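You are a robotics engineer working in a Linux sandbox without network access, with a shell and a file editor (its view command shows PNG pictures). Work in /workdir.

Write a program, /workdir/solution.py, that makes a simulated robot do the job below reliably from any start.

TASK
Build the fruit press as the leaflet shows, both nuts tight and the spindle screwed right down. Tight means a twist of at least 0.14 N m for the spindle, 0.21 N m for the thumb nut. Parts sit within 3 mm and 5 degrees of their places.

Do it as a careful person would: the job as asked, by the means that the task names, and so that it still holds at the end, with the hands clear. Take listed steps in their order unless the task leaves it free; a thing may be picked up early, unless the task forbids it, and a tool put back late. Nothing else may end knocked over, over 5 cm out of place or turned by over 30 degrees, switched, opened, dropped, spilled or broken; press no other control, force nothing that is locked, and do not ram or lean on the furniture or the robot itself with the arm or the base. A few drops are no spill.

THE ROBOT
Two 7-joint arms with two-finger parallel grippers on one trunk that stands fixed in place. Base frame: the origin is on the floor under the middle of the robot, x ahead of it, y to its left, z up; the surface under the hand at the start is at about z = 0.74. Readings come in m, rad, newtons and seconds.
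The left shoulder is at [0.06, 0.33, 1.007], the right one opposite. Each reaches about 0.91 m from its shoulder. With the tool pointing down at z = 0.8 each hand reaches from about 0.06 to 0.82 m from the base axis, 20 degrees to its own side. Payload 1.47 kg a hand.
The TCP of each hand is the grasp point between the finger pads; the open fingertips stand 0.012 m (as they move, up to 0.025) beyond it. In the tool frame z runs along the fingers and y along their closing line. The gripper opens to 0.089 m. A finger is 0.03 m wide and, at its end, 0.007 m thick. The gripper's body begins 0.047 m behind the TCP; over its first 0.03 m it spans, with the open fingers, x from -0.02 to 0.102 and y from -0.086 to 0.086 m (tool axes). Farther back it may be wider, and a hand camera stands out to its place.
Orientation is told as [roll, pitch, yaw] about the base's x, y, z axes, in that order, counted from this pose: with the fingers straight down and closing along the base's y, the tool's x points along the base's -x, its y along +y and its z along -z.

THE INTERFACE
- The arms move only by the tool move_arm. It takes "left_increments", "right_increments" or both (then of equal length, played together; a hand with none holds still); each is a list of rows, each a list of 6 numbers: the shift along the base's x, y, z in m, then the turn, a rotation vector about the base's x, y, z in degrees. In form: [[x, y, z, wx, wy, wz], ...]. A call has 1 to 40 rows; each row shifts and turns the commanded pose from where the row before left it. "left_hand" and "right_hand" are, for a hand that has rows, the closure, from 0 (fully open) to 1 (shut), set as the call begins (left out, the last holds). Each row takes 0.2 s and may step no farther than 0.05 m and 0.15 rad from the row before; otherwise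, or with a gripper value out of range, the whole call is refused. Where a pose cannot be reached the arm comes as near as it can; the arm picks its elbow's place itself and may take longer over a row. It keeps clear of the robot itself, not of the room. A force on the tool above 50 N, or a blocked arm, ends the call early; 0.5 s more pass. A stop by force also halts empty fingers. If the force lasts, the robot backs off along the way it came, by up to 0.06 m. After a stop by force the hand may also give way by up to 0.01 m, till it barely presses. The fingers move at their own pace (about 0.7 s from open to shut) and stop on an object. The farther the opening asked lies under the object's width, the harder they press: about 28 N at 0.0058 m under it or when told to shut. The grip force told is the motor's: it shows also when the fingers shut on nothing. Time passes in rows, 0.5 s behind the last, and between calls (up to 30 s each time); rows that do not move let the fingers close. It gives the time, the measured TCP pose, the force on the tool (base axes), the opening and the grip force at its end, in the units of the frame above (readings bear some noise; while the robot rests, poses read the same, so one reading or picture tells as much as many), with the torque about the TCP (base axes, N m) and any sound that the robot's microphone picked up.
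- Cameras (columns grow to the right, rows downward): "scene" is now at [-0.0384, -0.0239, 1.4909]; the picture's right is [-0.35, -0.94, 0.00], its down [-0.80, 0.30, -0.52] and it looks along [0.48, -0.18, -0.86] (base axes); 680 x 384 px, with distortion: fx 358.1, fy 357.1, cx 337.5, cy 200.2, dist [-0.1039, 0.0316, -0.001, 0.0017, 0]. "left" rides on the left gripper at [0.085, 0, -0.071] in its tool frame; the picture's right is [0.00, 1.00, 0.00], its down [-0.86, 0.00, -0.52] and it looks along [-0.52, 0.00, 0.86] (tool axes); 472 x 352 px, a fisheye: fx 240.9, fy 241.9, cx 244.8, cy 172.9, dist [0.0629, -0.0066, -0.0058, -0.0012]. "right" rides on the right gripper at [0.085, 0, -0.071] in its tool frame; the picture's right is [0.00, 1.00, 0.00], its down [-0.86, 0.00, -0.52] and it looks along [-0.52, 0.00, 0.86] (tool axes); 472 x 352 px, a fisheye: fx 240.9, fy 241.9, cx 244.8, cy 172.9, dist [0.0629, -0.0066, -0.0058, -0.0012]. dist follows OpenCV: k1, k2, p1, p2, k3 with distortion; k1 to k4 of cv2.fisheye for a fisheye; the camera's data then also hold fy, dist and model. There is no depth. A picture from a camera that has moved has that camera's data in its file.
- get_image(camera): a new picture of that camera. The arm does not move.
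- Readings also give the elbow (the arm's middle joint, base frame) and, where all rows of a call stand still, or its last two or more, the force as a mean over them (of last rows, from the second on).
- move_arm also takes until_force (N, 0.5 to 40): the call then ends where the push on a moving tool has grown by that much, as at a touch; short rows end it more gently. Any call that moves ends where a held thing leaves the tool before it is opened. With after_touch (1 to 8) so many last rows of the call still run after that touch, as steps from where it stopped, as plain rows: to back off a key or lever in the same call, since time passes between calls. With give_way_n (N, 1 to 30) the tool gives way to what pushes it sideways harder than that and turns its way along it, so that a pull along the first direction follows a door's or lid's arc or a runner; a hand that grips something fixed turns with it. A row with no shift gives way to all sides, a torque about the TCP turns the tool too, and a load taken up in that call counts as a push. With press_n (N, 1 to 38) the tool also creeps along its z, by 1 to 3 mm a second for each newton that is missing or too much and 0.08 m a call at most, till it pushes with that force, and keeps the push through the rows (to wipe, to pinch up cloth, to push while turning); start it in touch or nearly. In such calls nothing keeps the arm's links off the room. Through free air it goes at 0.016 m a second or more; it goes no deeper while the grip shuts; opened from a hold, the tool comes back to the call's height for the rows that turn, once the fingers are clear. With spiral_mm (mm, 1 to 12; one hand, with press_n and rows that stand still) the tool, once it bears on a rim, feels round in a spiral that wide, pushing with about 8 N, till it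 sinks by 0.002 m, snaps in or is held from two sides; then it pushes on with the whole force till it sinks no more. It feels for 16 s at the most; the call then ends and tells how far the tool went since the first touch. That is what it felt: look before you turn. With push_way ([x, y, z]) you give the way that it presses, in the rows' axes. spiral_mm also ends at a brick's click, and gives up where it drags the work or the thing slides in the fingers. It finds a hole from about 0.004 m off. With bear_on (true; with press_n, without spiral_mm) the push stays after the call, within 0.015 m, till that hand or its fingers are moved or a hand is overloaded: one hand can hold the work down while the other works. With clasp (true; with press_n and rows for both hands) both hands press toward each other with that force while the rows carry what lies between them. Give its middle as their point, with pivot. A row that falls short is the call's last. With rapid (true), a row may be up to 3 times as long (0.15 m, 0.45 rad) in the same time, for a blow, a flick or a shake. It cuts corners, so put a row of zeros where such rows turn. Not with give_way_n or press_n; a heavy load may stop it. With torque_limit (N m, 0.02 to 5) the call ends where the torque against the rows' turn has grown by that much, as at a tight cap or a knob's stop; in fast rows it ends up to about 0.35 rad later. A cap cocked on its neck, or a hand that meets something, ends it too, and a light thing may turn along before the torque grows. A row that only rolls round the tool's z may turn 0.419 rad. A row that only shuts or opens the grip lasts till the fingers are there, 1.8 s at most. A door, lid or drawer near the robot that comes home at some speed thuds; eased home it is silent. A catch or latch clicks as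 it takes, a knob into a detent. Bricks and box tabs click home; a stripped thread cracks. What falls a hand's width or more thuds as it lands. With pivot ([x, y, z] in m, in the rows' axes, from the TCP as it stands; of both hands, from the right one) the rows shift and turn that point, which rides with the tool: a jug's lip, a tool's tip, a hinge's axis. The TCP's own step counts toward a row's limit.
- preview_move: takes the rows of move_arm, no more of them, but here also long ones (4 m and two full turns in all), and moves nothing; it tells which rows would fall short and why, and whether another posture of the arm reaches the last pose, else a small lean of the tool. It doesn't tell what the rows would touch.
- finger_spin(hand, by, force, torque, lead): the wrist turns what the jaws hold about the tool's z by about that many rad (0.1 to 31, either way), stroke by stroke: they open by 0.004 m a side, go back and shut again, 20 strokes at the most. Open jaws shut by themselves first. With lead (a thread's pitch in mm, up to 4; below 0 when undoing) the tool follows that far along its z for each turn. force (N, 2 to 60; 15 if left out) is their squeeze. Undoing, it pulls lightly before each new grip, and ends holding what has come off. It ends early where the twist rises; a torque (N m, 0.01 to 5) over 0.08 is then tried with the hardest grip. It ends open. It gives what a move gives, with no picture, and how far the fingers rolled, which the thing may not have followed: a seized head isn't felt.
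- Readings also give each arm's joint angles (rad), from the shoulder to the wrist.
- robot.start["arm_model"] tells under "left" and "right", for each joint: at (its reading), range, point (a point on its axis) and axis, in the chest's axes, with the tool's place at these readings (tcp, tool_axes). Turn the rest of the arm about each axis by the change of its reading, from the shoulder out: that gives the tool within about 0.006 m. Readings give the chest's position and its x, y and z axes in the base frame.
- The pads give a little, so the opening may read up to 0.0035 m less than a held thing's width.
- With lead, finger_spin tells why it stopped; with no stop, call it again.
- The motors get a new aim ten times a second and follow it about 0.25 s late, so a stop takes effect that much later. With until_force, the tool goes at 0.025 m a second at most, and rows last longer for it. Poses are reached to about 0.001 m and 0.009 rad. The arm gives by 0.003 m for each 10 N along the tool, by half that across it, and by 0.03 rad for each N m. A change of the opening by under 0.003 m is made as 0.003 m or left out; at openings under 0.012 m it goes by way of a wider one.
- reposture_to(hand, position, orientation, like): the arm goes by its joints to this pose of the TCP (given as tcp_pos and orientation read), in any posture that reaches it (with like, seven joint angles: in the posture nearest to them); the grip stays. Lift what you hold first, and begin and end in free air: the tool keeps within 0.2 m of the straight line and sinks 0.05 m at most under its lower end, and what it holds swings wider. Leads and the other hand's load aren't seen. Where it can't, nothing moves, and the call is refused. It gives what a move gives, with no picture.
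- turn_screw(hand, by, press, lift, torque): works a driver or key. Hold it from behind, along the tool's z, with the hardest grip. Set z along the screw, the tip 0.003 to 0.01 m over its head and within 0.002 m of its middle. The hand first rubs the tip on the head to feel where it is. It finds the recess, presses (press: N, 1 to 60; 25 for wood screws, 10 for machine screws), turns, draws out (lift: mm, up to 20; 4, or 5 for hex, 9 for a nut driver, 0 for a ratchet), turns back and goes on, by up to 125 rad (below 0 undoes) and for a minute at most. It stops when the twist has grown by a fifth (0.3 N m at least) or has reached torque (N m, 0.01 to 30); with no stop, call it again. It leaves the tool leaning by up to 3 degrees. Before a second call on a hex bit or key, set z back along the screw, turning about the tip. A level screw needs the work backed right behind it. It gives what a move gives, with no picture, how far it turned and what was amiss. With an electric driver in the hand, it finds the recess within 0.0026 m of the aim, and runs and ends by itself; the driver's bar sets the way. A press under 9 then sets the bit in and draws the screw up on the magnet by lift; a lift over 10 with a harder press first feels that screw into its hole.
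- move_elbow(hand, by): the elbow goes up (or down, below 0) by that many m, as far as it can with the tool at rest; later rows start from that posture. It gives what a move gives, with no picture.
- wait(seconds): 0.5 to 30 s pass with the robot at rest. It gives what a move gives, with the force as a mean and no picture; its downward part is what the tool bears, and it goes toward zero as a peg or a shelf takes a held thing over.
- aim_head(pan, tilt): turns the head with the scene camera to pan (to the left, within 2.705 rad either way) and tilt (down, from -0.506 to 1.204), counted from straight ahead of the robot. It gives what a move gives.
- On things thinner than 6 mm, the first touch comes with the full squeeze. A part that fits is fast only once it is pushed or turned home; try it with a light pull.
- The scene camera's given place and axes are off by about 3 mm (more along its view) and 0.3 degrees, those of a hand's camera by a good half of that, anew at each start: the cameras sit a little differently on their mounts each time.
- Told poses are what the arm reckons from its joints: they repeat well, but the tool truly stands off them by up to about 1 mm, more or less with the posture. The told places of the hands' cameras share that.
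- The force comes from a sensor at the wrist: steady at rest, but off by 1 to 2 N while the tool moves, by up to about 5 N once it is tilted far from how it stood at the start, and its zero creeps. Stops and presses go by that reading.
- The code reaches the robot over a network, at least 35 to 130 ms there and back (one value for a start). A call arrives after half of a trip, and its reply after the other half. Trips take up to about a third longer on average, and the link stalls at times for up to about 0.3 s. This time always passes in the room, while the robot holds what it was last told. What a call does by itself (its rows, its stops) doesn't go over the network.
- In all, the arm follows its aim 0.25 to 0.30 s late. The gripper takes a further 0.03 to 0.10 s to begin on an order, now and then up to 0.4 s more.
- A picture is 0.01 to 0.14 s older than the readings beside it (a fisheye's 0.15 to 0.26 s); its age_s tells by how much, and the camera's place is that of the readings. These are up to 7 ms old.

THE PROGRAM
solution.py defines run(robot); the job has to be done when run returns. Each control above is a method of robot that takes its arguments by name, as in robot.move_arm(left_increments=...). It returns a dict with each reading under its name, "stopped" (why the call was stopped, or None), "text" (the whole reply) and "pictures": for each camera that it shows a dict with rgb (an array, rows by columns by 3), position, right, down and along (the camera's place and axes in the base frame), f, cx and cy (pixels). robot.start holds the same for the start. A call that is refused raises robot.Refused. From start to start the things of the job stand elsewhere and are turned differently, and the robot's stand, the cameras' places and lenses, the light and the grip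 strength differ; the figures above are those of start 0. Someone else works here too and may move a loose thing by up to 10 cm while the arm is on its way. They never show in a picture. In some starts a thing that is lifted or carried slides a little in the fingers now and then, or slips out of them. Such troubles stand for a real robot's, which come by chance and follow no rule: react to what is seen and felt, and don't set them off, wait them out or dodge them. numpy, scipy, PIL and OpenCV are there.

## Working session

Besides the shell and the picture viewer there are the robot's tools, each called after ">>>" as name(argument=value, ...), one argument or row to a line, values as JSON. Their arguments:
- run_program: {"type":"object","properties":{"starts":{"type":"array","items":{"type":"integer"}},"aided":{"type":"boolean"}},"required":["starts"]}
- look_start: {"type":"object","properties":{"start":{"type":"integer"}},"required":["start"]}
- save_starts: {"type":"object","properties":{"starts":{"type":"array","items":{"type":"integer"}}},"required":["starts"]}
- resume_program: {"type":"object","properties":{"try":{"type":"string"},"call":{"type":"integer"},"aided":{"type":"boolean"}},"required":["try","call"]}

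Start 0 reads:
clock: 0.0
left_tcp_pos: [0.3194, 0.2266, 1.1584]
left_orientation: [0.0, -0.002, 0.0]
left_contact_force: [0.0, 0.0, 0.0]
left_moment: [0.0, 0.0, 0.0]
left_grip_width: 0.0888
left_gripper_force: 0.0
left_joint angles: [1.169, -0.719, -0.44, 2.014, -0.291, 1.787, -2.377]
left_elbow: [0.019, 0.484, 1.259]
right_tcp_pos: [0.4571, -0.0715, 1.167]
right_orientation: [-0.002, 0.0, 0.0]
right_contact_force: [0.0, 0.0, 0.0]
right_moment: [0.0, 0.0, 0.0]
right_grip_width: 0.0888
right_gripper_force: 0.0
right_joint angles: [0.433, 0.051, 0.152, 1.405, -0.009, 1.688, -2.559]
right_elbow: [0.1168, -0.2951, 1.297]
chest position: [0.0, 0.0001, 1.0068]
chest axes: [[1.0, 0.0, 0.0], [0.0, 1.0, 0.0], [0.0, 0.0, 1.0]]
head pan, tilt: [-0.36, 1.028]
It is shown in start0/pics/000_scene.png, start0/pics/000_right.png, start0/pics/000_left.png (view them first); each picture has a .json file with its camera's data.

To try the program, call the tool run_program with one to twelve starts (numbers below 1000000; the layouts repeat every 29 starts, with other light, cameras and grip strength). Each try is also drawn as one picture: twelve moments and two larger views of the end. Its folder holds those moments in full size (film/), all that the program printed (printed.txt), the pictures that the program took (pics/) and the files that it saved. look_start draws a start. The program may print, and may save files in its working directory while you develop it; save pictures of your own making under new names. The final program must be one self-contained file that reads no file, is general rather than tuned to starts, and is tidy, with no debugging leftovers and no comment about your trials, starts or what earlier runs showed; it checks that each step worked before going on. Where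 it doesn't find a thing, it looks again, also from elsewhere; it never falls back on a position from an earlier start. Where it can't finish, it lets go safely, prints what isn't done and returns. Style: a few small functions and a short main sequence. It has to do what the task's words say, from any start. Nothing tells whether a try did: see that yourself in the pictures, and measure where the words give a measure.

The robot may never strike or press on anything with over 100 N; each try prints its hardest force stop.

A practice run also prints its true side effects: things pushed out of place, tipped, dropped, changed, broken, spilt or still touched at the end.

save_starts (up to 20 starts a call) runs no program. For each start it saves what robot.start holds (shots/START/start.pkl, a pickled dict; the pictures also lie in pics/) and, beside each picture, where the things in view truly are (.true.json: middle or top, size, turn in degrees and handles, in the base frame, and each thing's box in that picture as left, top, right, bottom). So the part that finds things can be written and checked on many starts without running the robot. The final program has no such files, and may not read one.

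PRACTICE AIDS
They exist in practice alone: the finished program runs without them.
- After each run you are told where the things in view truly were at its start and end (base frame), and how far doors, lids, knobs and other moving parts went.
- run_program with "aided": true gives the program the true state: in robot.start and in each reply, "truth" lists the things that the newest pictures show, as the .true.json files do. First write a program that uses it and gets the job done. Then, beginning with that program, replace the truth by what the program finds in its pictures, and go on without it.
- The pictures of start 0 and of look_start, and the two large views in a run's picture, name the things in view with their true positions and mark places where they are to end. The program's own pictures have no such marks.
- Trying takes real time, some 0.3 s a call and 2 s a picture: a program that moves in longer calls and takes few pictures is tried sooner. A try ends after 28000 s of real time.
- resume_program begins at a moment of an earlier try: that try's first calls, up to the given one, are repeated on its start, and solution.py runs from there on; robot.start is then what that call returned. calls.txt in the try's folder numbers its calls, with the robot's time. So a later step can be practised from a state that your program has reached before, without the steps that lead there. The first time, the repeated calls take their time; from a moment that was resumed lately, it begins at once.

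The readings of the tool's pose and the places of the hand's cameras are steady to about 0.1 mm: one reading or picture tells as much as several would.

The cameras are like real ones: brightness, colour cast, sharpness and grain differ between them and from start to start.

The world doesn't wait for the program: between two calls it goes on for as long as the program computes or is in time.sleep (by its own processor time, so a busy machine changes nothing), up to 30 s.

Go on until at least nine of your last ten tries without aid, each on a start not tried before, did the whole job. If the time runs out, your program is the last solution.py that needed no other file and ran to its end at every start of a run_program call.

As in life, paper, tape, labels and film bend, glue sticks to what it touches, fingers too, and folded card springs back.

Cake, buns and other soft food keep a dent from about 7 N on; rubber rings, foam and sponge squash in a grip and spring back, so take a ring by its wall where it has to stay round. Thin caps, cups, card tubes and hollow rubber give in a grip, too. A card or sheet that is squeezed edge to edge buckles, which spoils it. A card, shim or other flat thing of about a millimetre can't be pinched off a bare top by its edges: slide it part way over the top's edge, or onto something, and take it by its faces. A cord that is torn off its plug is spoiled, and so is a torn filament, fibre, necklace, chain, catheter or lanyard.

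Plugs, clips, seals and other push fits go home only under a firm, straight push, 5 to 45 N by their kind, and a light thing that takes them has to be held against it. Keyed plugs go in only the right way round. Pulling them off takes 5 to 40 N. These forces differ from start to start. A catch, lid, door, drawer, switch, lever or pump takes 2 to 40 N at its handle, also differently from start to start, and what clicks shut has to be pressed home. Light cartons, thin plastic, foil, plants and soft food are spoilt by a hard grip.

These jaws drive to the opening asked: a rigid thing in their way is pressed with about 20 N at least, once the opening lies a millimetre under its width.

```bash
cd /workdir; ls -laR . | head -50; cat start0/pics/*.json; nproc; free -g; python3 -V; python3 -c "import numpy, scipy, cv2, PIL; print(numpy.__version__, scipy.__version__, cv2.__version__, PIL.__version__)"
```

```text
.:
total 16
drwxr-xr-x  4 agent agent 4096 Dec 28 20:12 .
drwxr-xr-x 22 root  root  4096 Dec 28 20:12 ..
drwxr-xr-x  2 agent agent 4096 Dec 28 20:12 pics
drwxr-xr-x  3 agent agent 4096 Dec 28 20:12 start0

./pics:
total 8
drwxr-xr-x 2 agent agent 4096 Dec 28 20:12 .
drwxr-xr-x 4 agent agent 4096 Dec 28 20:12 ..

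./start0:
total 12
drwxr-xr-x 3 agent agent 4096 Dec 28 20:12 .
drwxr-xr-x 4 agent agent 4096 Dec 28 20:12 ..
drwxr-xr-x 2 agent agent 4096 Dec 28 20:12 pics

./start0/pics:
total 948
drwxr-xr-x 2 agent agent   4096 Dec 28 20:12 .
drwxr-xr-x 3 agent agent   4096 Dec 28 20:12 ..
-rw-r--r-- 1 agent agent    270 Jan  1  1970 000_left.json
-rw-r--r-- 1 agent agent 250303 Jan  1  1970 000_left.png
-rw-r--r-- 1 agent agent    275 Jan  1  1970 000_right.json
-rw-r--r-- 1 agent agent 289236 Jan  1  1970 000_right.png
-rw-r--r-- 1 agent agent    279 Jan  1  1970 000_scene.json
-rw-r--r-- 1 agent agent 403668 Jan  1  1970 000_scene.png
{"position": [0.2332, 0.2267, 1.229], "right": [0.0009, 1.0, 0.0009], "down": [0.855, -0.0012, 0.5185], "along": [0.5185, 0.0003, -0.855], "f": 240.9, "cx": 244.8, "cy": 172.9, "fy": 241.9, "dist": [0.0629, -0.0066, -0.0058, -0.0012], "model": "fisheye", "age_s": 0.169}{"position": [0.3702, -0.0717, 1.2363], "right": [-0.0005, 1.0, -0.0003], "down": [0.8558, 0.0006, 0.5174], "along": [0.5174, 0.0001, -0.8558], "f": 240.9, "cx": 244.8, "cy": 172.9, "fy": 241.9, "dist": [0.0629, -0.0066, -0.0058, -0.0012], "model": "fisheye", "age_s": 0.226}{"position": [-0.0384, -0.0239, 1.4909], "right": [-0.3516, -0.9362, 0.0], "down": [-0.8012, 0.3009, -0.5172], "along": [0.4842, -0.1818, -0.8559], "f": 358.1, "cx": 337.5, "cy": 200.2, "fy": 357.1, "dist": [-0.1039, 0.0316, -0.001, 0.0017, 0], "model": "radial", "age_s": 0.041}2
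               total        used        free      shared  buff/cache   available
Mem:               3           0           3           0           0           3
Swap:              0           0           0
Python 3.13.15
2.3.5 1.16.1 4.12.0 12.3.0
```

View /workdir/start0/pics/000_scene.png

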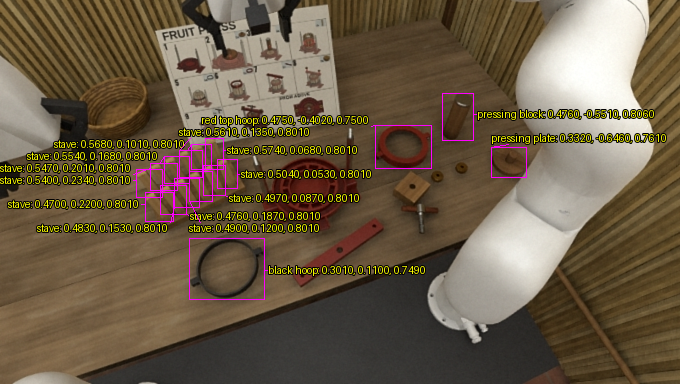

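View /workdir/start0/pics/000_right.png

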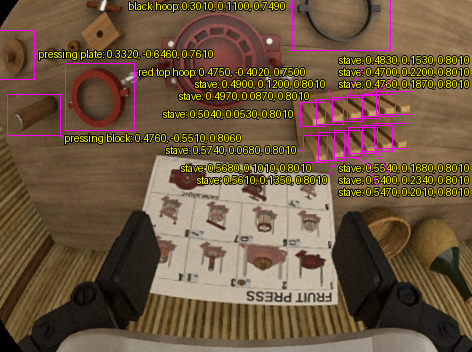

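View /workdir/start0/pics/000_left.png

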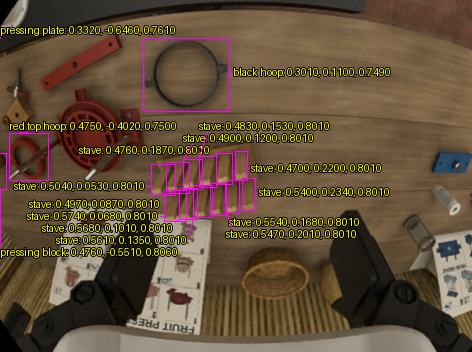

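>>> save_starts(
  starts=[0,1,2,3,4,5,6,7,8,9,10,11,12,13,14,15,16,17,18,19],
)

```text
shots/0: start.pkl, pics/000_scene.true.json, pics/000_right.true.json, pics/000_left.true.json
shots/1: start.pkl, pics/000_scene.true.json, pics/000_right.true.json, pics/000_left.true.json
shots/2: start.pkl, pics/000_scene.true.json, pics/000_right.true.json, pics/000_left.true.json
shots/3: start.pkl, pics/000_scene.true.json, pics/000_right.true.json, pics/000_left.true.json
shots/4: start.pkl, pics/000_scene.true.json, pics/000_right.true.json, pics/000_left.true.json
shots/5: start.pkl, pics/000_scene.true.json, pics/000_right.true.json, pics/000_left.true.json
shots/6: start.pkl, pics/000_scene.true.json, pics/000_right.true.json, pics/000_left.true.json
shots/7: start.pkl, pics/000_scene.true.json, pics/000_right.true.json, pics/000_left.true.json
shots/8: start.pkl, pics/000_scene.true.json, pics/000_right.true.json, pics/000_left.true.json
shots/9: start.pkl, pics/000_scene.true.json, pics/000_right.true.json, pics/000_left.true.json
shots/10: start.pkl, pics/000_scene.true.json, pics/000_right.true.json, pics/000_left.true.json
shots/11: start.pkl, pics/000_scene.true.json, pics/000_right.true.json, pics/000_left.true.json
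shots/12: start.pkl, pics/000_scene.true.json, pics/000_right.true.json, pics/000_left.true.json
shots/13: start.pkl, pics/000_scene.true.json, pics/000_right.true.json, pics/000_left.true.json
shots/14: start.pkl, pics/000_scene.true.json, pics/000_right.true.json, pics/000_left.true.json
shots/15: start.pkl, pics/000_scene.true.json, pics/000_right.true.json, pics/000_left.true.json
shots/16: start.pkl, pics/000_scene.true.json, pics/000_right.true.json, pics/000_left.true.json
shots/17: start.pkl, pics/000_scene.true.json, pics/000_right.true.json, pics/000_left.true.json
shots/18: start.pkl, pics/000_scene.true.json, pics/000_right.true.json, pics/000_left.true.json
shots/19: start.pkl, pics/000_scene.true.json, pics/000_right.true.json, pics/000_left.true.json
```

```bash
cd /workdir; ls -R shots/0; cat shots/0/pics/000_scene.true.json; echo; python3 -c "
import pickle
s=pickle.load(open('shots/0/start.pkl','rb'))
for k,v in s.items():
    if k=='pictures':
        for c,p in v.items(): print(c,{a:(b.shape if a=='rgb' else b) for a,b in p.items()})
    else: print(k,':',v)
"
```

```text
shots/0:
pics
start.pkl

shots/0/pics:
000_left.json
000_left.png
000_left.true.json
000_right.json
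000_right.png
000_right.true.json
000_scene.json
000_scene.png
000_scene.true.json
{"time_s": 0.0, "things": [{"name": "stave", "centre": [0.476, 0.187, 0.801], "size": [0.022, 0.012, 0.11], "yaw": -78.0, "tilt": 0, "foot_top_z": [0.746, 0.856], "box": [160, 185, 186, 214]}, {"name": "stave", "centre": [0.554, 0.168, 0.801], "size": [0.022, 0.012, 0.11], "yaw": -78.0, "tilt": 0, "foot_top_z": [0.746, 0.856], "box": [164, 156, 189, 183]}, {"name": "stave", "centre": [0.497, 0.087, 0.801], "size": [0.022, 0.012, 0.11], "yaw": -78.0, "tilt": 0, "foot_top_z": [0.746, 0.856], "box": [203, 165, 225, 195]}, {"name": "stave", "centre": [0.568, 0.101, 0.801], "size": [0.022, 0.012, 0.11], "yaw": -78.0, "tilt": 0, "foot_top_z": [0.746, 0.856], "box": [191, 144, 211, 169]}, {"name": "stave", "centre": [0.54, 0.234, 0.801], "size": [0.022, 0.012, 0.11], "yaw": -78.0, "tilt": 0, "foot_top_z": [0.746, 0.856], "box": [136, 169, 162, 197]}, {"name": "stave", "centre": [0.49, 0.12, 0.801], "size": [0.022, 0.012, 0.11], "yaw": -78.0, "tilt": 0, "foot_top_z": [0.746, 0.856], "box": [189, 171, 212, 201]}, {"name": "stave", "centre": [0.574, 0.068, 0.801], "size": [0.022, 0.012, 0.11], "yaw": -78.0, "tilt": 0, "foot_top_z": [0.746, 0.856], "box": [205, 138, 223, 169]}, {"name": "stave", "centre": [0.504, 0.053, 0.801], "size": [0.022, 0.012, 0.11], "yaw": -78.0, "tilt": 0, "foot_top_z": [0.746, 0.856], "box": [217, 159, 237, 188]}, {"name": "stave", "centre": [0.547, 0.201, 0.801], "size": [0.022, 0.012, 0.11], "yaw": -78.0, "tilt": 0, "foot_top_z": [0.746, 0.856], "box": [150, 163, 177, 190]}, {"name": "stave", "centre": [0.47, 0.22, 0.801], "size": [0.022, 0.012, 0.11], "yaw": -78.0, "tilt": 0, "foot_top_z": [0.746, 0.856], "box": [145, 192, 173, 221]}, {"name": "stave", "centre": [0.561,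 0.135, 0.801], "size": [0.022, 0.012, 0.11], "yaw": -78.0, "tilt": 0, "foot_top_z": [0.746, 0.856], "box": [179, 150, 202, 177]}, {"name": "stave", "centre": [0.483, 0.153, 0.801], "size": [0.022, 0.012, 0.11], "yaw": -78.0, "tilt": 0, "foot_top_z": [0.746, 0.856], "box": [174, 178, 199, 207]}, {"name": "black hoop", "centre": [0.301, 0.11, 0.749], "size": [0.168, 0.134, 0.018], "yaw": -82.0, "tilt": 0, "foot_top_z": [0.74, 0.758], "box": [189, 238, 264, 299]}, {"name": "red top hoop", "centre": [0.475, -0.402, 0.75], "size": [0.168, 0.134, 0.021], "yaw": -84.0, "tilt": 0, "foot_top_z": [0.74, 0.761], "box": [375, 125, 431, 168]}, {"name": "pressing plate", "centre": [0.332, -0.646, 0.761], "size": [0.087, 0.087, 0.042], "yaw": -139.0, "tilt": 0, "foot_top_z": [0.74, 0.782], "box": [491, 147, 526, 177]}, {"name": "pressing block", "centre": [0.476, -0.551, 0.806], "size": [0.046, 0.046, 0.132], "yaw": 106.0, "tilt": 0, "foot_top_z": [0.74, 0.871], "box": [442, 93, 473, 140]}]}
stopped : None
text : clock: 0.0
left_tcp_pos: [0.3194, 0.2266, 1.1584]
left_orientation: [0.0, -0.002, 0.0]
left_contact_force: [0.0, 0.0, 0.0]
left_moment: [0.0, 0.0, 0.0]
left_grip_width: 0.0888
left_gripper_force: 0.0
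left_joint angles: [1.169, -0.719, -0.44, 2.014, -0.291, 1.787, -2.377]
left_elbow: [0.019, 0.484, 1.259]
right_tcp_pos: [0.4571, -0.0715, 1.167]
right_orientation: [-0.002, 0.0, 0.0]
right_contact_force: [0.0, 0.0, 0.0]
right_moment: [0.0, 0.0, 0.0]
right_grip_width: 0.0888
right_gripper_force: 0.0
right_joint angles: [0.433, 0.051, 0.152, 1.405, -0.009, 1.688, -2.559]
right_elbow: [0.1168, -0.2951, 1.297]
chest position: [0.0, 0.0001, 1.0068]
chest axes: [[1.0, 0.0, 0.0], [0.0, 1.0, 0.0], [0.0, 0.0, 1.0]]
head pan, tilt: [-0.36, 1.028]
clock : 0.0
left_tcp_pos : [0.3194, 0.2266, 1.1584]
left_orientation : [0.0, -0.002, 0.0]
left_contact_force : [0.0, 0.0, 0.0]
left_moment : [0.0, 0.0, 0.0]
left_grip_width : 0.0888
left_gripper_force : 0.0
left_joint angles : [1.169, -0.719, -0.44, 2.014, -0.291, 1.787, -2.377]
left_elbow : [0.019, 0.484, 1.259]
right_tcp_pos : [0.4571, -0.0715, 1.167]
right_orientation : [-0.002, 0.0, 0.0]
right_contact_force : [0.0, 0.0, 0.0]
right_moment : [0.0, 0.0, 0.0]
right_grip_width : 0.0888
right_gripper_force : 0.0
right_joint angles : [0.433, 0.051, 0.152, 1.405, -0.009, 1.688, -2.559]
right_elbow : [0.1168, -0.2951, 1.297]
chest position : [0.0, 0.0001, 1.0068]
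chest axes : [[1.0, 0.0, 0.0], [0.0, 1.0, 0.0], [0.0, 0.0, 1.0]]
head pan, tilt : [-0.36, 1.028]
scene {'position': array([-0.0384, -0.0239,  1.4909]), 'right': array([-0.3516, -0.9362,  0.    ]), 'down': array([-0.8012,  0.3009, -0.5172]), 'along': array([ 0.4842, -0.1818, -0.8559]), 'f': 358.1, 'cx': 337.5, 'cy': 200.2, 'fy': 357.1, 'dist': array([-0.1039,  0.0316, -0.001 ,  0.0017,  0.    ]), 'model': 'radial', 'age_s': 0.041, 'rgb': (384, 680, 3)}
right {'position': array([ 0.3702, -0.0717,  1.2363]), 'right': array([-5.e-04,  1.e+00, -3.e-04]), 'down': array([8.558e-01, 6.000e-04, 5.174e-01]), 'along': array([ 5.174e-01,  1.000e-04, -8.558e-01]), 'f': 240.9, 'cx': 244.8, 'cy': 172.9, 'fy': 241.9, 'dist': array([ 0.0629, -0.0066, -0.0058, -0.0012]), 'model': 'fisheye', 'age_s': 0.226, 'rgb': (352, 472, 3)}
left {'position': array([0.2332, 0.2267, 1.229 ]), 'right': array([9.e-04, 1.e+00, 9.e-04]), 'down': array([ 0.855 , -0.0012,  0.5185]), 'along': array([ 5.185e-01,  3.000e-04, -8.550e-01]), 'f': 240.9, 'cx': 244.8, 'cy': 172.9, 'fy': 241.9, 'dist': array([ 0.0629, -0.0066, -0.0058, -0.0012]), 'model': 'fisheye', 'age_s': 0.169, 'rgb': (352, 472, 3)}
arm_model : {'left': {'at': [1.16902, -0.71977, -0.4393, 2.01428, -0.29182, 1.78774, -2.37749], 'range': [[-3.05433, 3.05433], [-2.02458, 2.05949], [-3.05433, 3.05433], [-0.05236, 3.15905], [-3.05433, 3.05433], [-1.65806, 3.10669], [-3.05433, 3.05433]], 'point': [[0.06, 0.33, 0.0], [0.06, 0.33, 0.0], [-0.0155, 0.5078, 0.2203], [0.019, 0.4836, 0.2516], [0.2641, 0.2793, 0.3982], [0.2641, 0.2793, 0.3982], [0.3191, 0.2266, 0.3013]], 'axis': [[0.0, 0.0, -1.0], [0.9204, 0.391, 0.0], [0.2578, -0.6067, -0.7519], [0.708, 0.6482, -0.2803], [-0.7045, 0.676, -0.2162], [0.6922, 0.7217, 0.0006], [-0.0011, 0.0003, 1.0]], 'slides': [False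, False, False, False, False, False, False], 'tcp': [0.3192, 0.2266, 0.1515], 'tool_axes': [[-1.0, 0.0005, -0.0011], [0.0005, 1.0, -0.0003], [0.0011, -0.0003, -1.0]]}, 'right': {'at': [0.43249, 0.04974, 0.15184, 1.40482, -0.00855, 1.68826, -2.55883], 'range': [[-3.05433, 3.05433], [-2.02458, 2.05949], [-3.05433, 3.05433], [-0.05236, 3.15905], [-3.05433, 3.05433], [-1.65806, 3.10669], [-3.05433, 3.05433]], 'point': [[0.06, -0.33, 0.0], [0.06, -0.33, 0.0], [0.0732, -0.3239, 0.2926], [0.117, -0.2949, 0.2901], [0.3937, -0.113, 0.4069], [0.3937, -0.113, 0.4069], [0.4571, -0.0713, 0.3099]], 'axis': [[0.0, 0.0, 1.0], [-0.4192, 0.9079, 0.0], [0.0452, 0.0209, 0.9988], [-0.5516, 0.8341, 0.0075], [0.8289, 0.5471, 0.1165], [-0.5507, 0.8347, -0.0009], [-0.0001, -0.0012, -1.0]], 'slides': [False, False, False, False, False, False, False], 'tcp': [0.4571, -0.0715, 0.1601], 'tool_axes': [[-1.0, -0.0005, 0.0001], [-0.0005, 1.0, -0.0012], [-0.0001, -0.0012, -1.0]]}}
```

>>> save_starts(
  starts=[20,21,22,23,24,25,26,27,28],
)

```text
shots/20: start.pkl, pics/000_scene.true.json, pics/000_right.true.json, pics/000_left.true.json
shots/21: start.pkl, pics/000_scene.true.json, pics/000_right.true.json, pics/000_left.true.json
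shots/22: start.pkl, pics/000_scene.true.json, pics/000_right.true.json, pics/000_left.true.json
shots/23: start.pkl, pics/000_scene.true.json, pics/000_right.true.json, pics/000_left.true.json
shots/24: start.pkl, pics/000_scene.true.json, pics/000_right.true.json, pics/000_left.true.json
shots/25: start.pkl, pics/000_scene.true.json, pics/000_right.true.json, pics/000_left.true.json
shots/26: start.pkl, pics/000_scene.true.json, pics/000_right.true.json, pics/000_left.true.json
shots/27: start.pkl, pics/000_scene.true.json, pics/000_right.true.json, pics/000_left.true.json
shots/28: start.pkl, pics/000_scene.true.json, pics/000_right.true.json, pics/000_left.true.json
```

```bash
cd /workdir; mkdir -p dev; python3 -c "
import pickle,json,cv2,numpy as np
for i in range(29):
    s=pickle.load(open(f'shots/{i}/start.pkl','rb'))
    th={}
    for c in ['scene','left','right']:
        for t in json.load(open(f'shots/{i}/pics/000_{c}.true.json'))['things']:
            th[(t['name'],tuple(t['centre']))]=t
    st=np.array([t['centre'] for t in th.values() if t['name']=='stave'])
    yaw=[t['yaw'] for t in th.values() if t['name']=='stave']
    print(i,'staves',len(st),st.mean(0).round(3),yaw[0],[(t['name'],t['centre'],t['yaw']) for t in th.values() if t['name']!='stave'], s['head pan, tilt'], s['left_tcp_pos'], s['right_tcp_pos'])
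ims=[]
for i in range(29):
    s=pickle.load(open(f'shots/{i}/start.pkl','rb'))
    im=s['pictures']['scene']['rgb'][:,:,::-1].copy()
    cv2.putText(im,str(i),(5,30),0,1,(0,255,255),2)
    ims.append(im)
ims.append(ims[0]*0)
for k in range(5):
    a=ims[6*k:6*k+6]
    cv2.imwrite(f'dev/m{k}.png',np.vstack([np.hstack(a[0:2]),np.hstack(a[2:4]),np.hstack(a[4:6])]))
s=pickle.load(open(f'shots/0/start.pkl','rb'))
cv2.imwrite('dev/s0.png',cv2.resize(s['pictures']['scene']['rgb'][:300,100:560,::-1],None,fx=3.4,fy=3.4,interpolation=cv2.INTER_CUBIC))
"
```

```text
0 staves 12 [0.522 0.144 0.801] -78.0 [('black hoop', [0.301, 0.11, 0.749], -82.0), ('red top hoop', [0.475, -0.402, 0.75], -84.0), ('pressing plate', [0.332, -0.646, 0.761], -139.0), ('pressing block', [0.476, -0.551, 0.806], 106.0)] [-0.36, 1.028] [0.3194, 0.2266, 1.1584] [0.4571, -0.0715, 1.167]
1 staves 12 [0.528 0.121 0.801] -76.0 [('black hoop', [0.308, 0.156, 0.749], -83.0), ('red top hoop', [0.451, -0.412, 0.75], 11.0), ('pressing plate', [0.393, -0.628, 0.761], 90.0), ('pressing block', [0.53, -0.594, 0.806], 22.0)] [-0.264, 1.014] [0.3247, 0.2187, 1.1815] [0.3842, -0.0741, 1.1442]
2 staves 12 [0.595 0.096 0.801] -84.0 [('black hoop', [0.355, 0.218, 0.749], -123.0), ('red top hoop', [0.529, -0.384, 0.75], -89.0), ('pressing plate', [0.525, -0.627, 0.761], -38.0), ('pressing block', [0.306, -0.527, 0.806], -169.0)] [-0.318, 1.049] [0.3897, 0.2497, 1.1149] [0.3882, -0.0523, 1.0966]
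3 staves 12 [0.601 0.125 0.801] -105.0 [('black hoop', [0.393, 0.116, 0.749], -75.0), ('red top hoop', [0.609, -0.37, 0.75], 133.0), ('pressing plate', [0.385, -0.529, 0.761], 82.0), ('pressing block', [0.66, -0.64, 0.806], 135.0)] [-0.216, 0.977] [0.3934, 0.2435, 1.0811] [0.3754, -0.1116, 1.1459]
4 staves 12 [ 0.532 -0.     0.801] -96.0 [('black hoop', [0.315, 0.037, 0.749], -66.0), ('red top hoop', [0.486, -0.498, 0.75], -96.0), ('pressing plate', [0.243, -0.799, 0.761], -30.0), ('pressing block', [0.371, -0.646, 0.806], 156.0)] [-0.663, 1.019] [0.3751, 0.1096, 1.1352] [0.337, -0.1993, 1.1441]
5 staves 12 [0.575 0.106 0.801] -105.0 [('black hoop', [0.392, 0.107, 0.749], -91.0), ('red top hoop', [0.507, -0.334, 0.75], -170.0), ('pressing plate', [0.394, -0.68, 0.761], 129.0), ('pressing block', [0.482, -0.503, 0.806], -90.0)] [-0.38, 0.977] [0.4184, 0.1973, 1.0912] [0.3749, -0.114, 1.1586]
6 staves 12 [ 0.536 -0.01   0.801] -89.0 [('black hoop', [0.378, 0.028, 0.749], -93.0), ('red top hoop', [0.498, -0.502, 0.75], -86.0), ('pressing plate', [0.454, -0.764, 0.761], -168.0), ('pressing block', [0.313, -0.615, 0.806], 40.0)] [-0.442, 1.002] [0.382, 0.0861, 1.0963] [0.3538, -0.1682, 1.1212]
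7 staves 12 [0.466 0.153 0.801] -97.0 [('black hoop', [0.285, 0.143, 0.749], 95.0), ('red top hoop', [0.571, -0.358, 0.75], -12.0), ('pressing plate', [0.503, -0.588, 0.761], -102.0), ('pressing block', [0.213, -0.575, 0.806], 177.0)] [-0.347, 1.049] [0.2989, 0.2532, 1.1669] [0.3843, -0.0752, 1.1852]
8 staves 12 [0.631 0.046 0.801] -104.0 [('black hoop', [0.412, 0.172, 0.749], 90.0), ('red top hoop', [0.656, -0.306, 0.75], 98.0), ('pressing plate', [0.549, -0.689, 0.761], -158.0), ('pressing block', [0.375, -0.659, 0.806], -1.0)] [-0.339, 0.965] [0.3431, 0.1886, 1.1753] [0.3719, -0.1221, 1.081]
9 staves 12 [0.494 0.138 0.801] -107.0 [('black hoop', [0.302, 0.175, 0.749], -90.0), ('red top hoop', [0.501, -0.348, 0.75], 163.0), ('pressing plate', [0.304, -0.587, 0.761], -92.0), ('pressing block', [0.543, -0.483, 0.806], -90.0)] [-0.271, 1.011] [0.3936, 0.2439, 1.1179] [0.3885, -0.049, 1.0864]
10 staves 12 [0.536 0.103 0.801] -85.0 [('black hoop', [0.352, 0.142, 0.749], 103.0), ('red top hoop', [0.553, -0.439, 0.75], -7.0), ('pressing plate', [0.648, -0.608, 0.761], 130.0), ('pressing block', [0.47, -0.64, 0.806], -54.0)] [-0.276, 1.002] [0.3343, 0.2041, 1.1606] [0.3787, -0.0996, 1.0944]
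11 staves 12 [0.531 0.068 0.801] -95.0 [('black hoop', [0.366, 0.139, 0.749], -87.0), ('red top hoop', [0.541, -0.457, 0.75], 0.0), ('pressing plate', [0.485, -0.626, 0.761], 139.0), ('pressing block', [0.607, -0.612, 0.806], -52.0)] [-0.264, 1.012] [0.3536, 0.1684, 1.1003] [0.3632, -0.1468, 1.1146]
12 staves 12 [ 0.517 -0.     0.801] -67.0 [('black hoop', [0.315, 0.172, 0.749], 85.0), ('red top hoop', [0.526, -0.442, 0.75], -153.0), ('pressing plate', [0.482, -0.632, 0.761], 121.0), ('pressing block', [0.593, -0.618, 0.806], -30.0)] [-0.293, 1.035] [0.3541, 0.1668, 1.1469] [0.3652, -0.1423, 1.1497]
13 staves 12 [0.563 0.112 0.801] -109.0 [('black hoop', [0.363, 0.114, 0.749], -72.0), ('red top hoop', [0.556, -0.295, 0.75], 82.0), ('pressing plate', [0.436, -0.526, 0.761], -90.0), ('pressing block', [0.532, -0.526, 0.806], -119.0)] [-0.325, 0.986] [0.3449, 0.1864, 1.123] [0.3838, -0.0785, 1.1754]
14 staves 12 [0.71  0.134 0.801] -83.0 [('black hoop', [0.52, 0.033, 0.749], -90.0), ('red top hoop', [0.677, -0.39, 0.75], -141.0), ('pressing plate', [0.86, -0.531, 0.761], -15.0), ('pressing block', [0.709, -0.694, 0.806], 127.0)] [-0.321, 0.888] [0.3643, 0.1427, 1.1471] [0.3661, -0.1393, 1.1318]
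15 staves 12 [0.559 0.022 0.801] -90.0 [('black hoop', [0.472, 0.224, 0.749], -180.0), ('red top hoop', [0.528, -0.442, 0.75], -87.0), ('pressing plate', [0.433, -0.636, 0.761], -55.0), ('pressing block', [0.606, -0.61, 0.806], -4.0)] [-0.365, 0.991] [0.4142, 0.2066, 1.1546] [0.3683, -0.1344, 1.1625]
16 staves 12 [ 0.556 -0.053  0.801] -72.0 [('black hoop', [0.37, 0.138, 0.749], 93.0), ('red top hoop', [0.591, -0.539, 0.75], -92.0), ('pressing plate', [0.432, -0.672, 0.761], -127.0), ('pressing block', [0.704, -0.686, 0.806], 17.0)] [-0.344, 0.977] [0.3778, 0.102, 1.1699] [0.3492, -0.177, 1.114]
17 staves 12 [0.708 0.089 0.801] -70.0 [('black hoop', [0.487, 0.054, 0.749], -85.0), ('red top hoop', [0.723, -0.465, 0.75], -111.0), ('pressing plate', [0.516, -0.674, 0.761], 74.0), ('pressing block', [0.691, -0.649, 0.806], -115.0)] [-0.215, 0.866] [0.3406, 0.1921, 1.1712] [0.3754, -0.1096, 1.1157]
18 staves 12 [0.602 0.13  0.801] -97.0 [('black hoop', [0.386, 0.11, 0.749], -86.0), ('red top hoop', [0.607, -0.356, 0.75], -174.0), ('pressing plate', [0.64, -0.517, 0.761], 161.0), ('pressing block', [0.527, -0.604, 0.806], 165.0)] [-0.311, 0.976] [0.3512, 0.174, 1.0987] [0.382, -0.0856, 1.116]
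19 staves 12 [0.531 0.149 0.801] -81.0 [('black hoop', [0.338, 0.15, 0.749], -82.0), ('red top hoop', [0.537, -0.348, 0.75], -121.0), ('pressing plate', [0.6, -0.611, 0.761], -96.0), ('pressing block', [0.542, -0.494, 0.806], -96.0)] [-0.213, 0.986] [0.301, 0.2509, 1.1659] [0.3902, -0.0372, 1.1862]
20 staves 12 [0.515 0.055 0.801] -66.0 [('black hoop', [0.314, 0.179, 0.749], -101.0), ('red top hoop', [0.5, -0.347, 0.75], 114.0), ('pressing plate', [0.611, -0.525, 0.761], -92.0), ('pressing block', [0.325, -0.614, 0.806], -41.0)] [-0.422, 1.066] [0.3522, 0.1699, 1.1214] [0.3806, -0.0925, 1.1387]
21 staves 12 [0.508 0.073 0.801] -77.0 [('black hoop', [0.334, 0.176, 0.749], -84.0), ('red top hoop', [0.507, -0.384, 0.75], 144.0), ('pressing plate', [0.248, -0.601, 0.761], -18.0), ('pressing block', [0.523, -0.19, 0.806], -97.0)] [-0.478, 1.059] [0.4085, 0.2166, 1.0876] [0.3785, -0.1013, 1.0813]
22 staves 12 [0.657 0.096 0.801] -100.0 [('black hoop', [0.436, 0.061, 0.749], -85.0), ('red top hoop', [0.665, -0.463, 0.75], -83.0), ('pressing plate', [0.536, -0.72, 0.761], -148.0), ('pressing block', [0.649, -0.692, 0.806], 175.0)] [-0.274, 0.942] [0.3476, 0.1808, 1.1203] [0.3638, -0.1467, 1.1462]
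23 staves 12 [ 0.553 -0.037  0.801] -88.0 [('black hoop', [0.323, 0.081, 0.749], 89.0), ('red top hoop', [0.461, -0.457, 0.75], 168.0), ('pressing plate', [0.508, -0.662, 0.761], -11.0), ('pressing block', [0.661, -0.493, 0.806], -127.0)] [-0.443, 0.988] [0.3779, 0.1037, 1.1255] [0.3926, -0.2455, 1.0901]
24 staves 12 [0.565 0.11  0.801] -66.0 [('black hoop', [0.353, 0.169, 0.749], -98.0), ('red top hoop', [0.58, -0.297, 0.75], 88.0), ('pressing plate', [0.625, -0.454, 0.761], 12.0), ('pressing block', [0.442, -0.341, 0.806], 123.0)] [-0.23, 0.997] [0.4052, 0.2244, 1.0922] [0.3871, -0.0585, 1.1067]
25 staves 12 [0.522 0.086 0.801] -73.0 [('black hoop', [0.326, 0.166, 0.749], -77.0), ('red top hoop', [0.461, -0.357, 0.75], 42.0), ('pressing plate', [0.434, -0.623, 0.761], -165.0), ('pressing block', [0.626, -0.557, 0.806], -52.0)] [-0.504, 1.052] [0.3782, 0.2665, 1.0971] [0.3857, -0.07, 1.1675]
26 staves 12 [ 0.57  -0.024  0.801] -88.0 [('black hoop', [0.379, 0.001, 0.749], -75.0), ('red top hoop', [0.503, -0.49, 0.75], 112.0), ('pressing plate', [0.501, -0.721, 0.761], 120.0), ('pressing block', [0.66, -0.527, 0.806], -175.0)] [-0.482, 1.012] [0.3785, 0.1002, 1.146] [0.4051, -0.225, 1.0923]
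27 staves 12 [ 0.518 -0.045  0.801] -92.0 [('black hoop', [0.324, -0.01, 0.749], -77.0), ('red top hoop', [0.53, -0.528, 0.75], -23.0), ('pressing plate', [0.26, -0.794, 0.761], 50.0), ('pressing block', [0.361, -0.689, 0.806], -174.0)] [-0.525, 1.026] [0.3798, 0.097, 1.0915] [0.3231, -0.2216, 1.1751]
28 staves 12 [0.506 0.044 0.801] -98.0 [('black hoop', [0.333, 0.069, 0.749], -99.0), ('red top hoop', [0.521, -0.446, 0.75], 83.0), ('pressing plate', [0.346, -0.648, 0.761], 32.0), ('pressing block', [0.471, -0.657, 0.806], 91.0)] [-0.482, 1.016] [0.3596, 0.1555, 1.1495] [0.3458, -0.1841, 1.1254]
```

View /workdir/dev/s0.png

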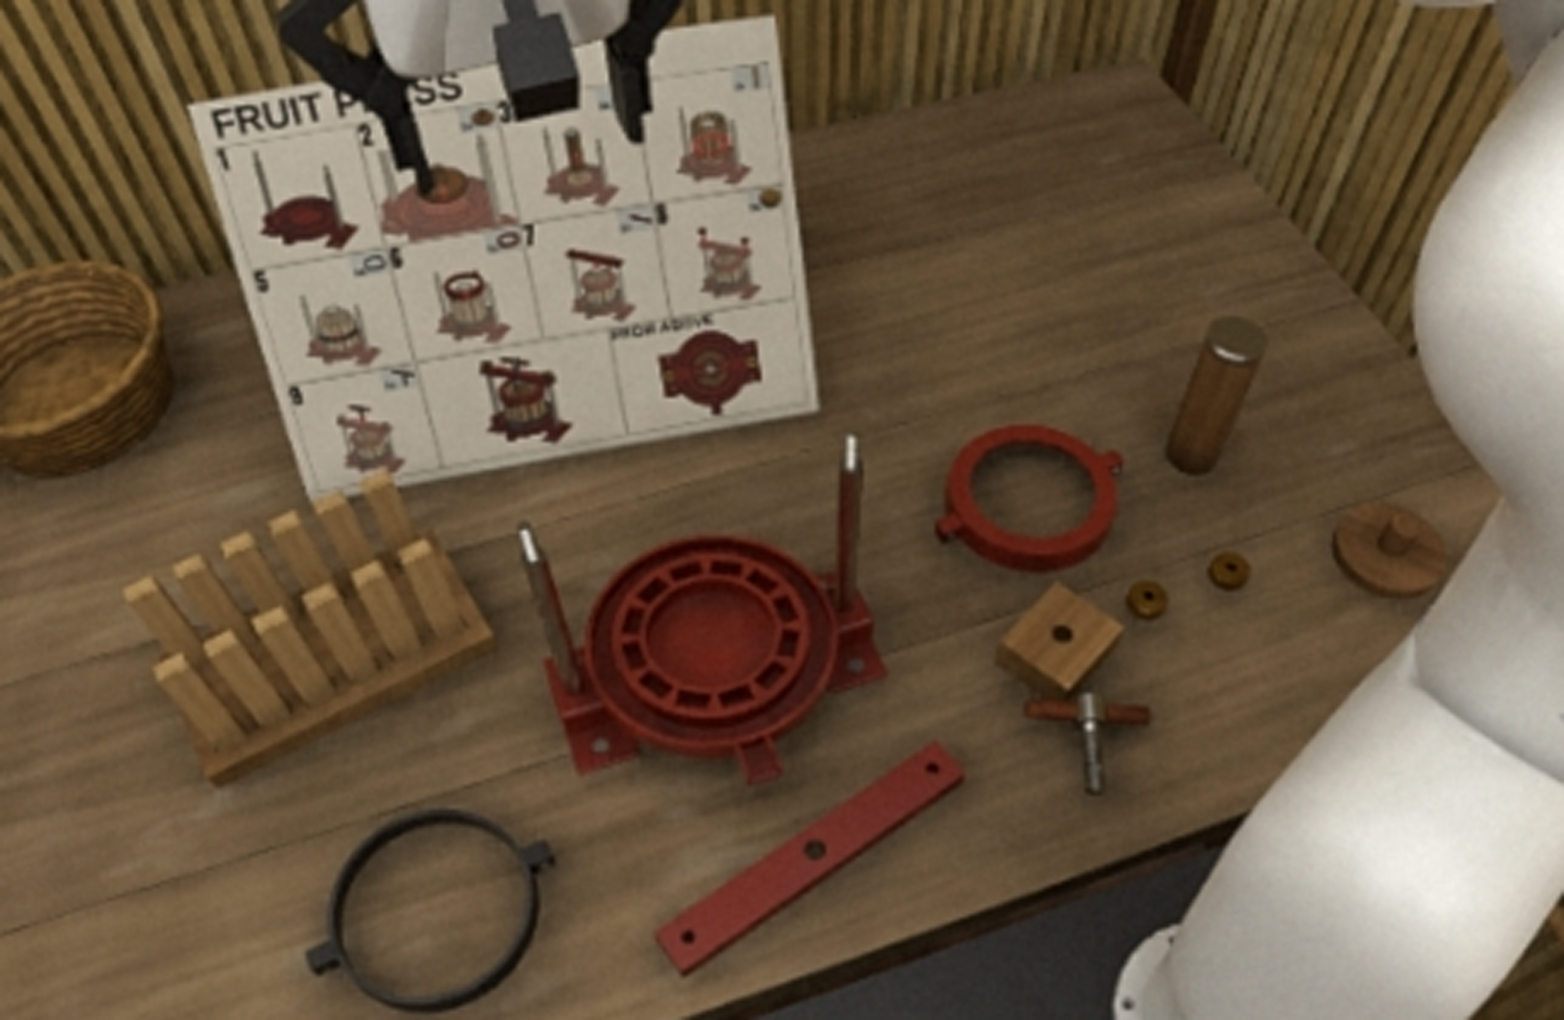

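View /workdir/dev/m0.png

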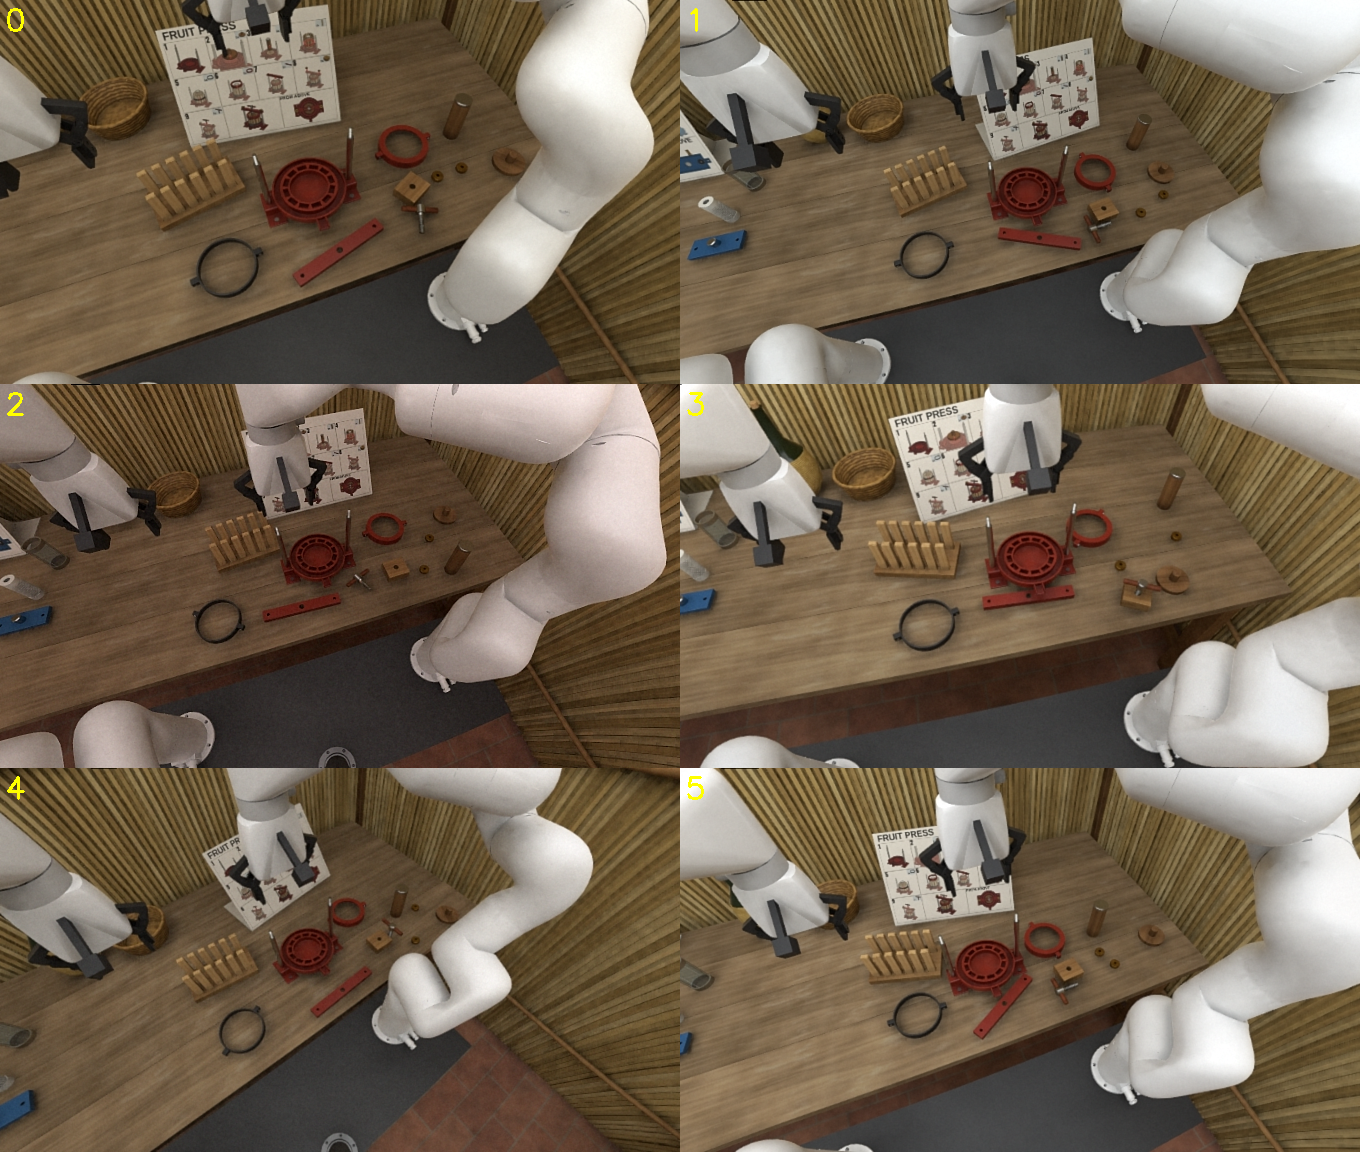

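```bash
cd /workdir; cat > dev/cam.py <<'EOF'
import numpy as np, cv2
def project(p, X):
    X=np.asarray(X,float); sh=X.shape[:-1]; X=X.reshape(-1,3)
    R=np.array([p['right'],p['down'],p['along']]); c=(X-np.array(p['position']))@R.T
    x=c[:,0]/c[:,2]; y=c[:,1]/c[:,2]; d=p['dist']
    if p['model']=='fisheye':
        rr=np.hypot(c[:,0],c[:,1])+1e-12; t=np.arctan2(rr,c[:,2]); t2=t*t
        td=t*(1+t2*(d[0]+t2*(d[1]+t2*(d[2]+t2*d[3])))); u=c[:,0]/rr*td; v=c[:,1]/rr*td
    else:
        r2=x*x+y*y; k=1+r2*(d[0]+r2*(d[1]+r2*d[4]))
        u=x*k+2*d[2]*x*y+d[3]*(r2+2*x*x); v=y*k+d[2]*(r2+2*y*y)+2*d[3]*x*y
    return np.stack([p['cx']+p['f']*u,p['cy']+p['fy']*v],-1).reshape(sh+(2,))
def rays(p, uv):
    uv=np.asarray(uv,float).reshape(-1,1,2)
    K=np.array([[p['f'],0,p['cx']],[0,p['fy'],p['cy']],[0,0,1]]); d=np.array(p['dist'],float)
    n=(cv2.fisheye.undistortPoints(uv,K,d) if p['model']=='fisheye' else cv2.undistortPoints(uv,K,d)).reshape(-1,2)
    R=np.array([p['right'],p['down'],p['along']])
    r=np.c_[n,np.ones(len(n))]@R
    return r/np.linalg.norm(r,axis=1,keepdims=True)
def hit(p,uv,z):
    r=rays(p,uv); o=np.array(p['position'])
    return o+r*((z-o[2])/r[:,2:3])
def topview(p,x0,x1,y0,y1,z,res):
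    xs=np.arange(x1,x0,-res); ys=np.arange(y1,y0,-res)
    X=np.stack(list(np.meshgrid(xs,ys,indexing='ij'))+[np.full((len(xs),len(ys)),z)],-1)
    uv=project(p,X).astype(np.float32)
    return cv2.remap(p['rgb'],uv[...,0],uv[...,1],cv2.INTER_CUBIC)
EOF
python3 -c "
import sys; sys.path.insert(0,'dev')
from cam import *
import pickle
ims=[]
for i in range(29):
    s=pickle.load(open(f'shots/{i}/start.pkl','rb'))
    im=topview(s['pictures']['scene'],0.15,0.9,-0.9,0.35,0.745,0.0022)[:,:,::-1].copy()
    im=np.clip(im*1.3,0,255).astype(np.uint8)
    cv2.putText(im,str(i),(5,30),0,1,(0,255,255),2)
    ims.append(im)
ims+= [ims[0]*0]*7
for k in range(3):
    a=ims[12*k:12*k+12]
    cv2.imwrite(f'dev/m{k}.png',np.vstack([np.hstack(a[3*j:3*j+3]) for j in range(4 if k<2 else 2)]))
"
```

```text
(no output)
```

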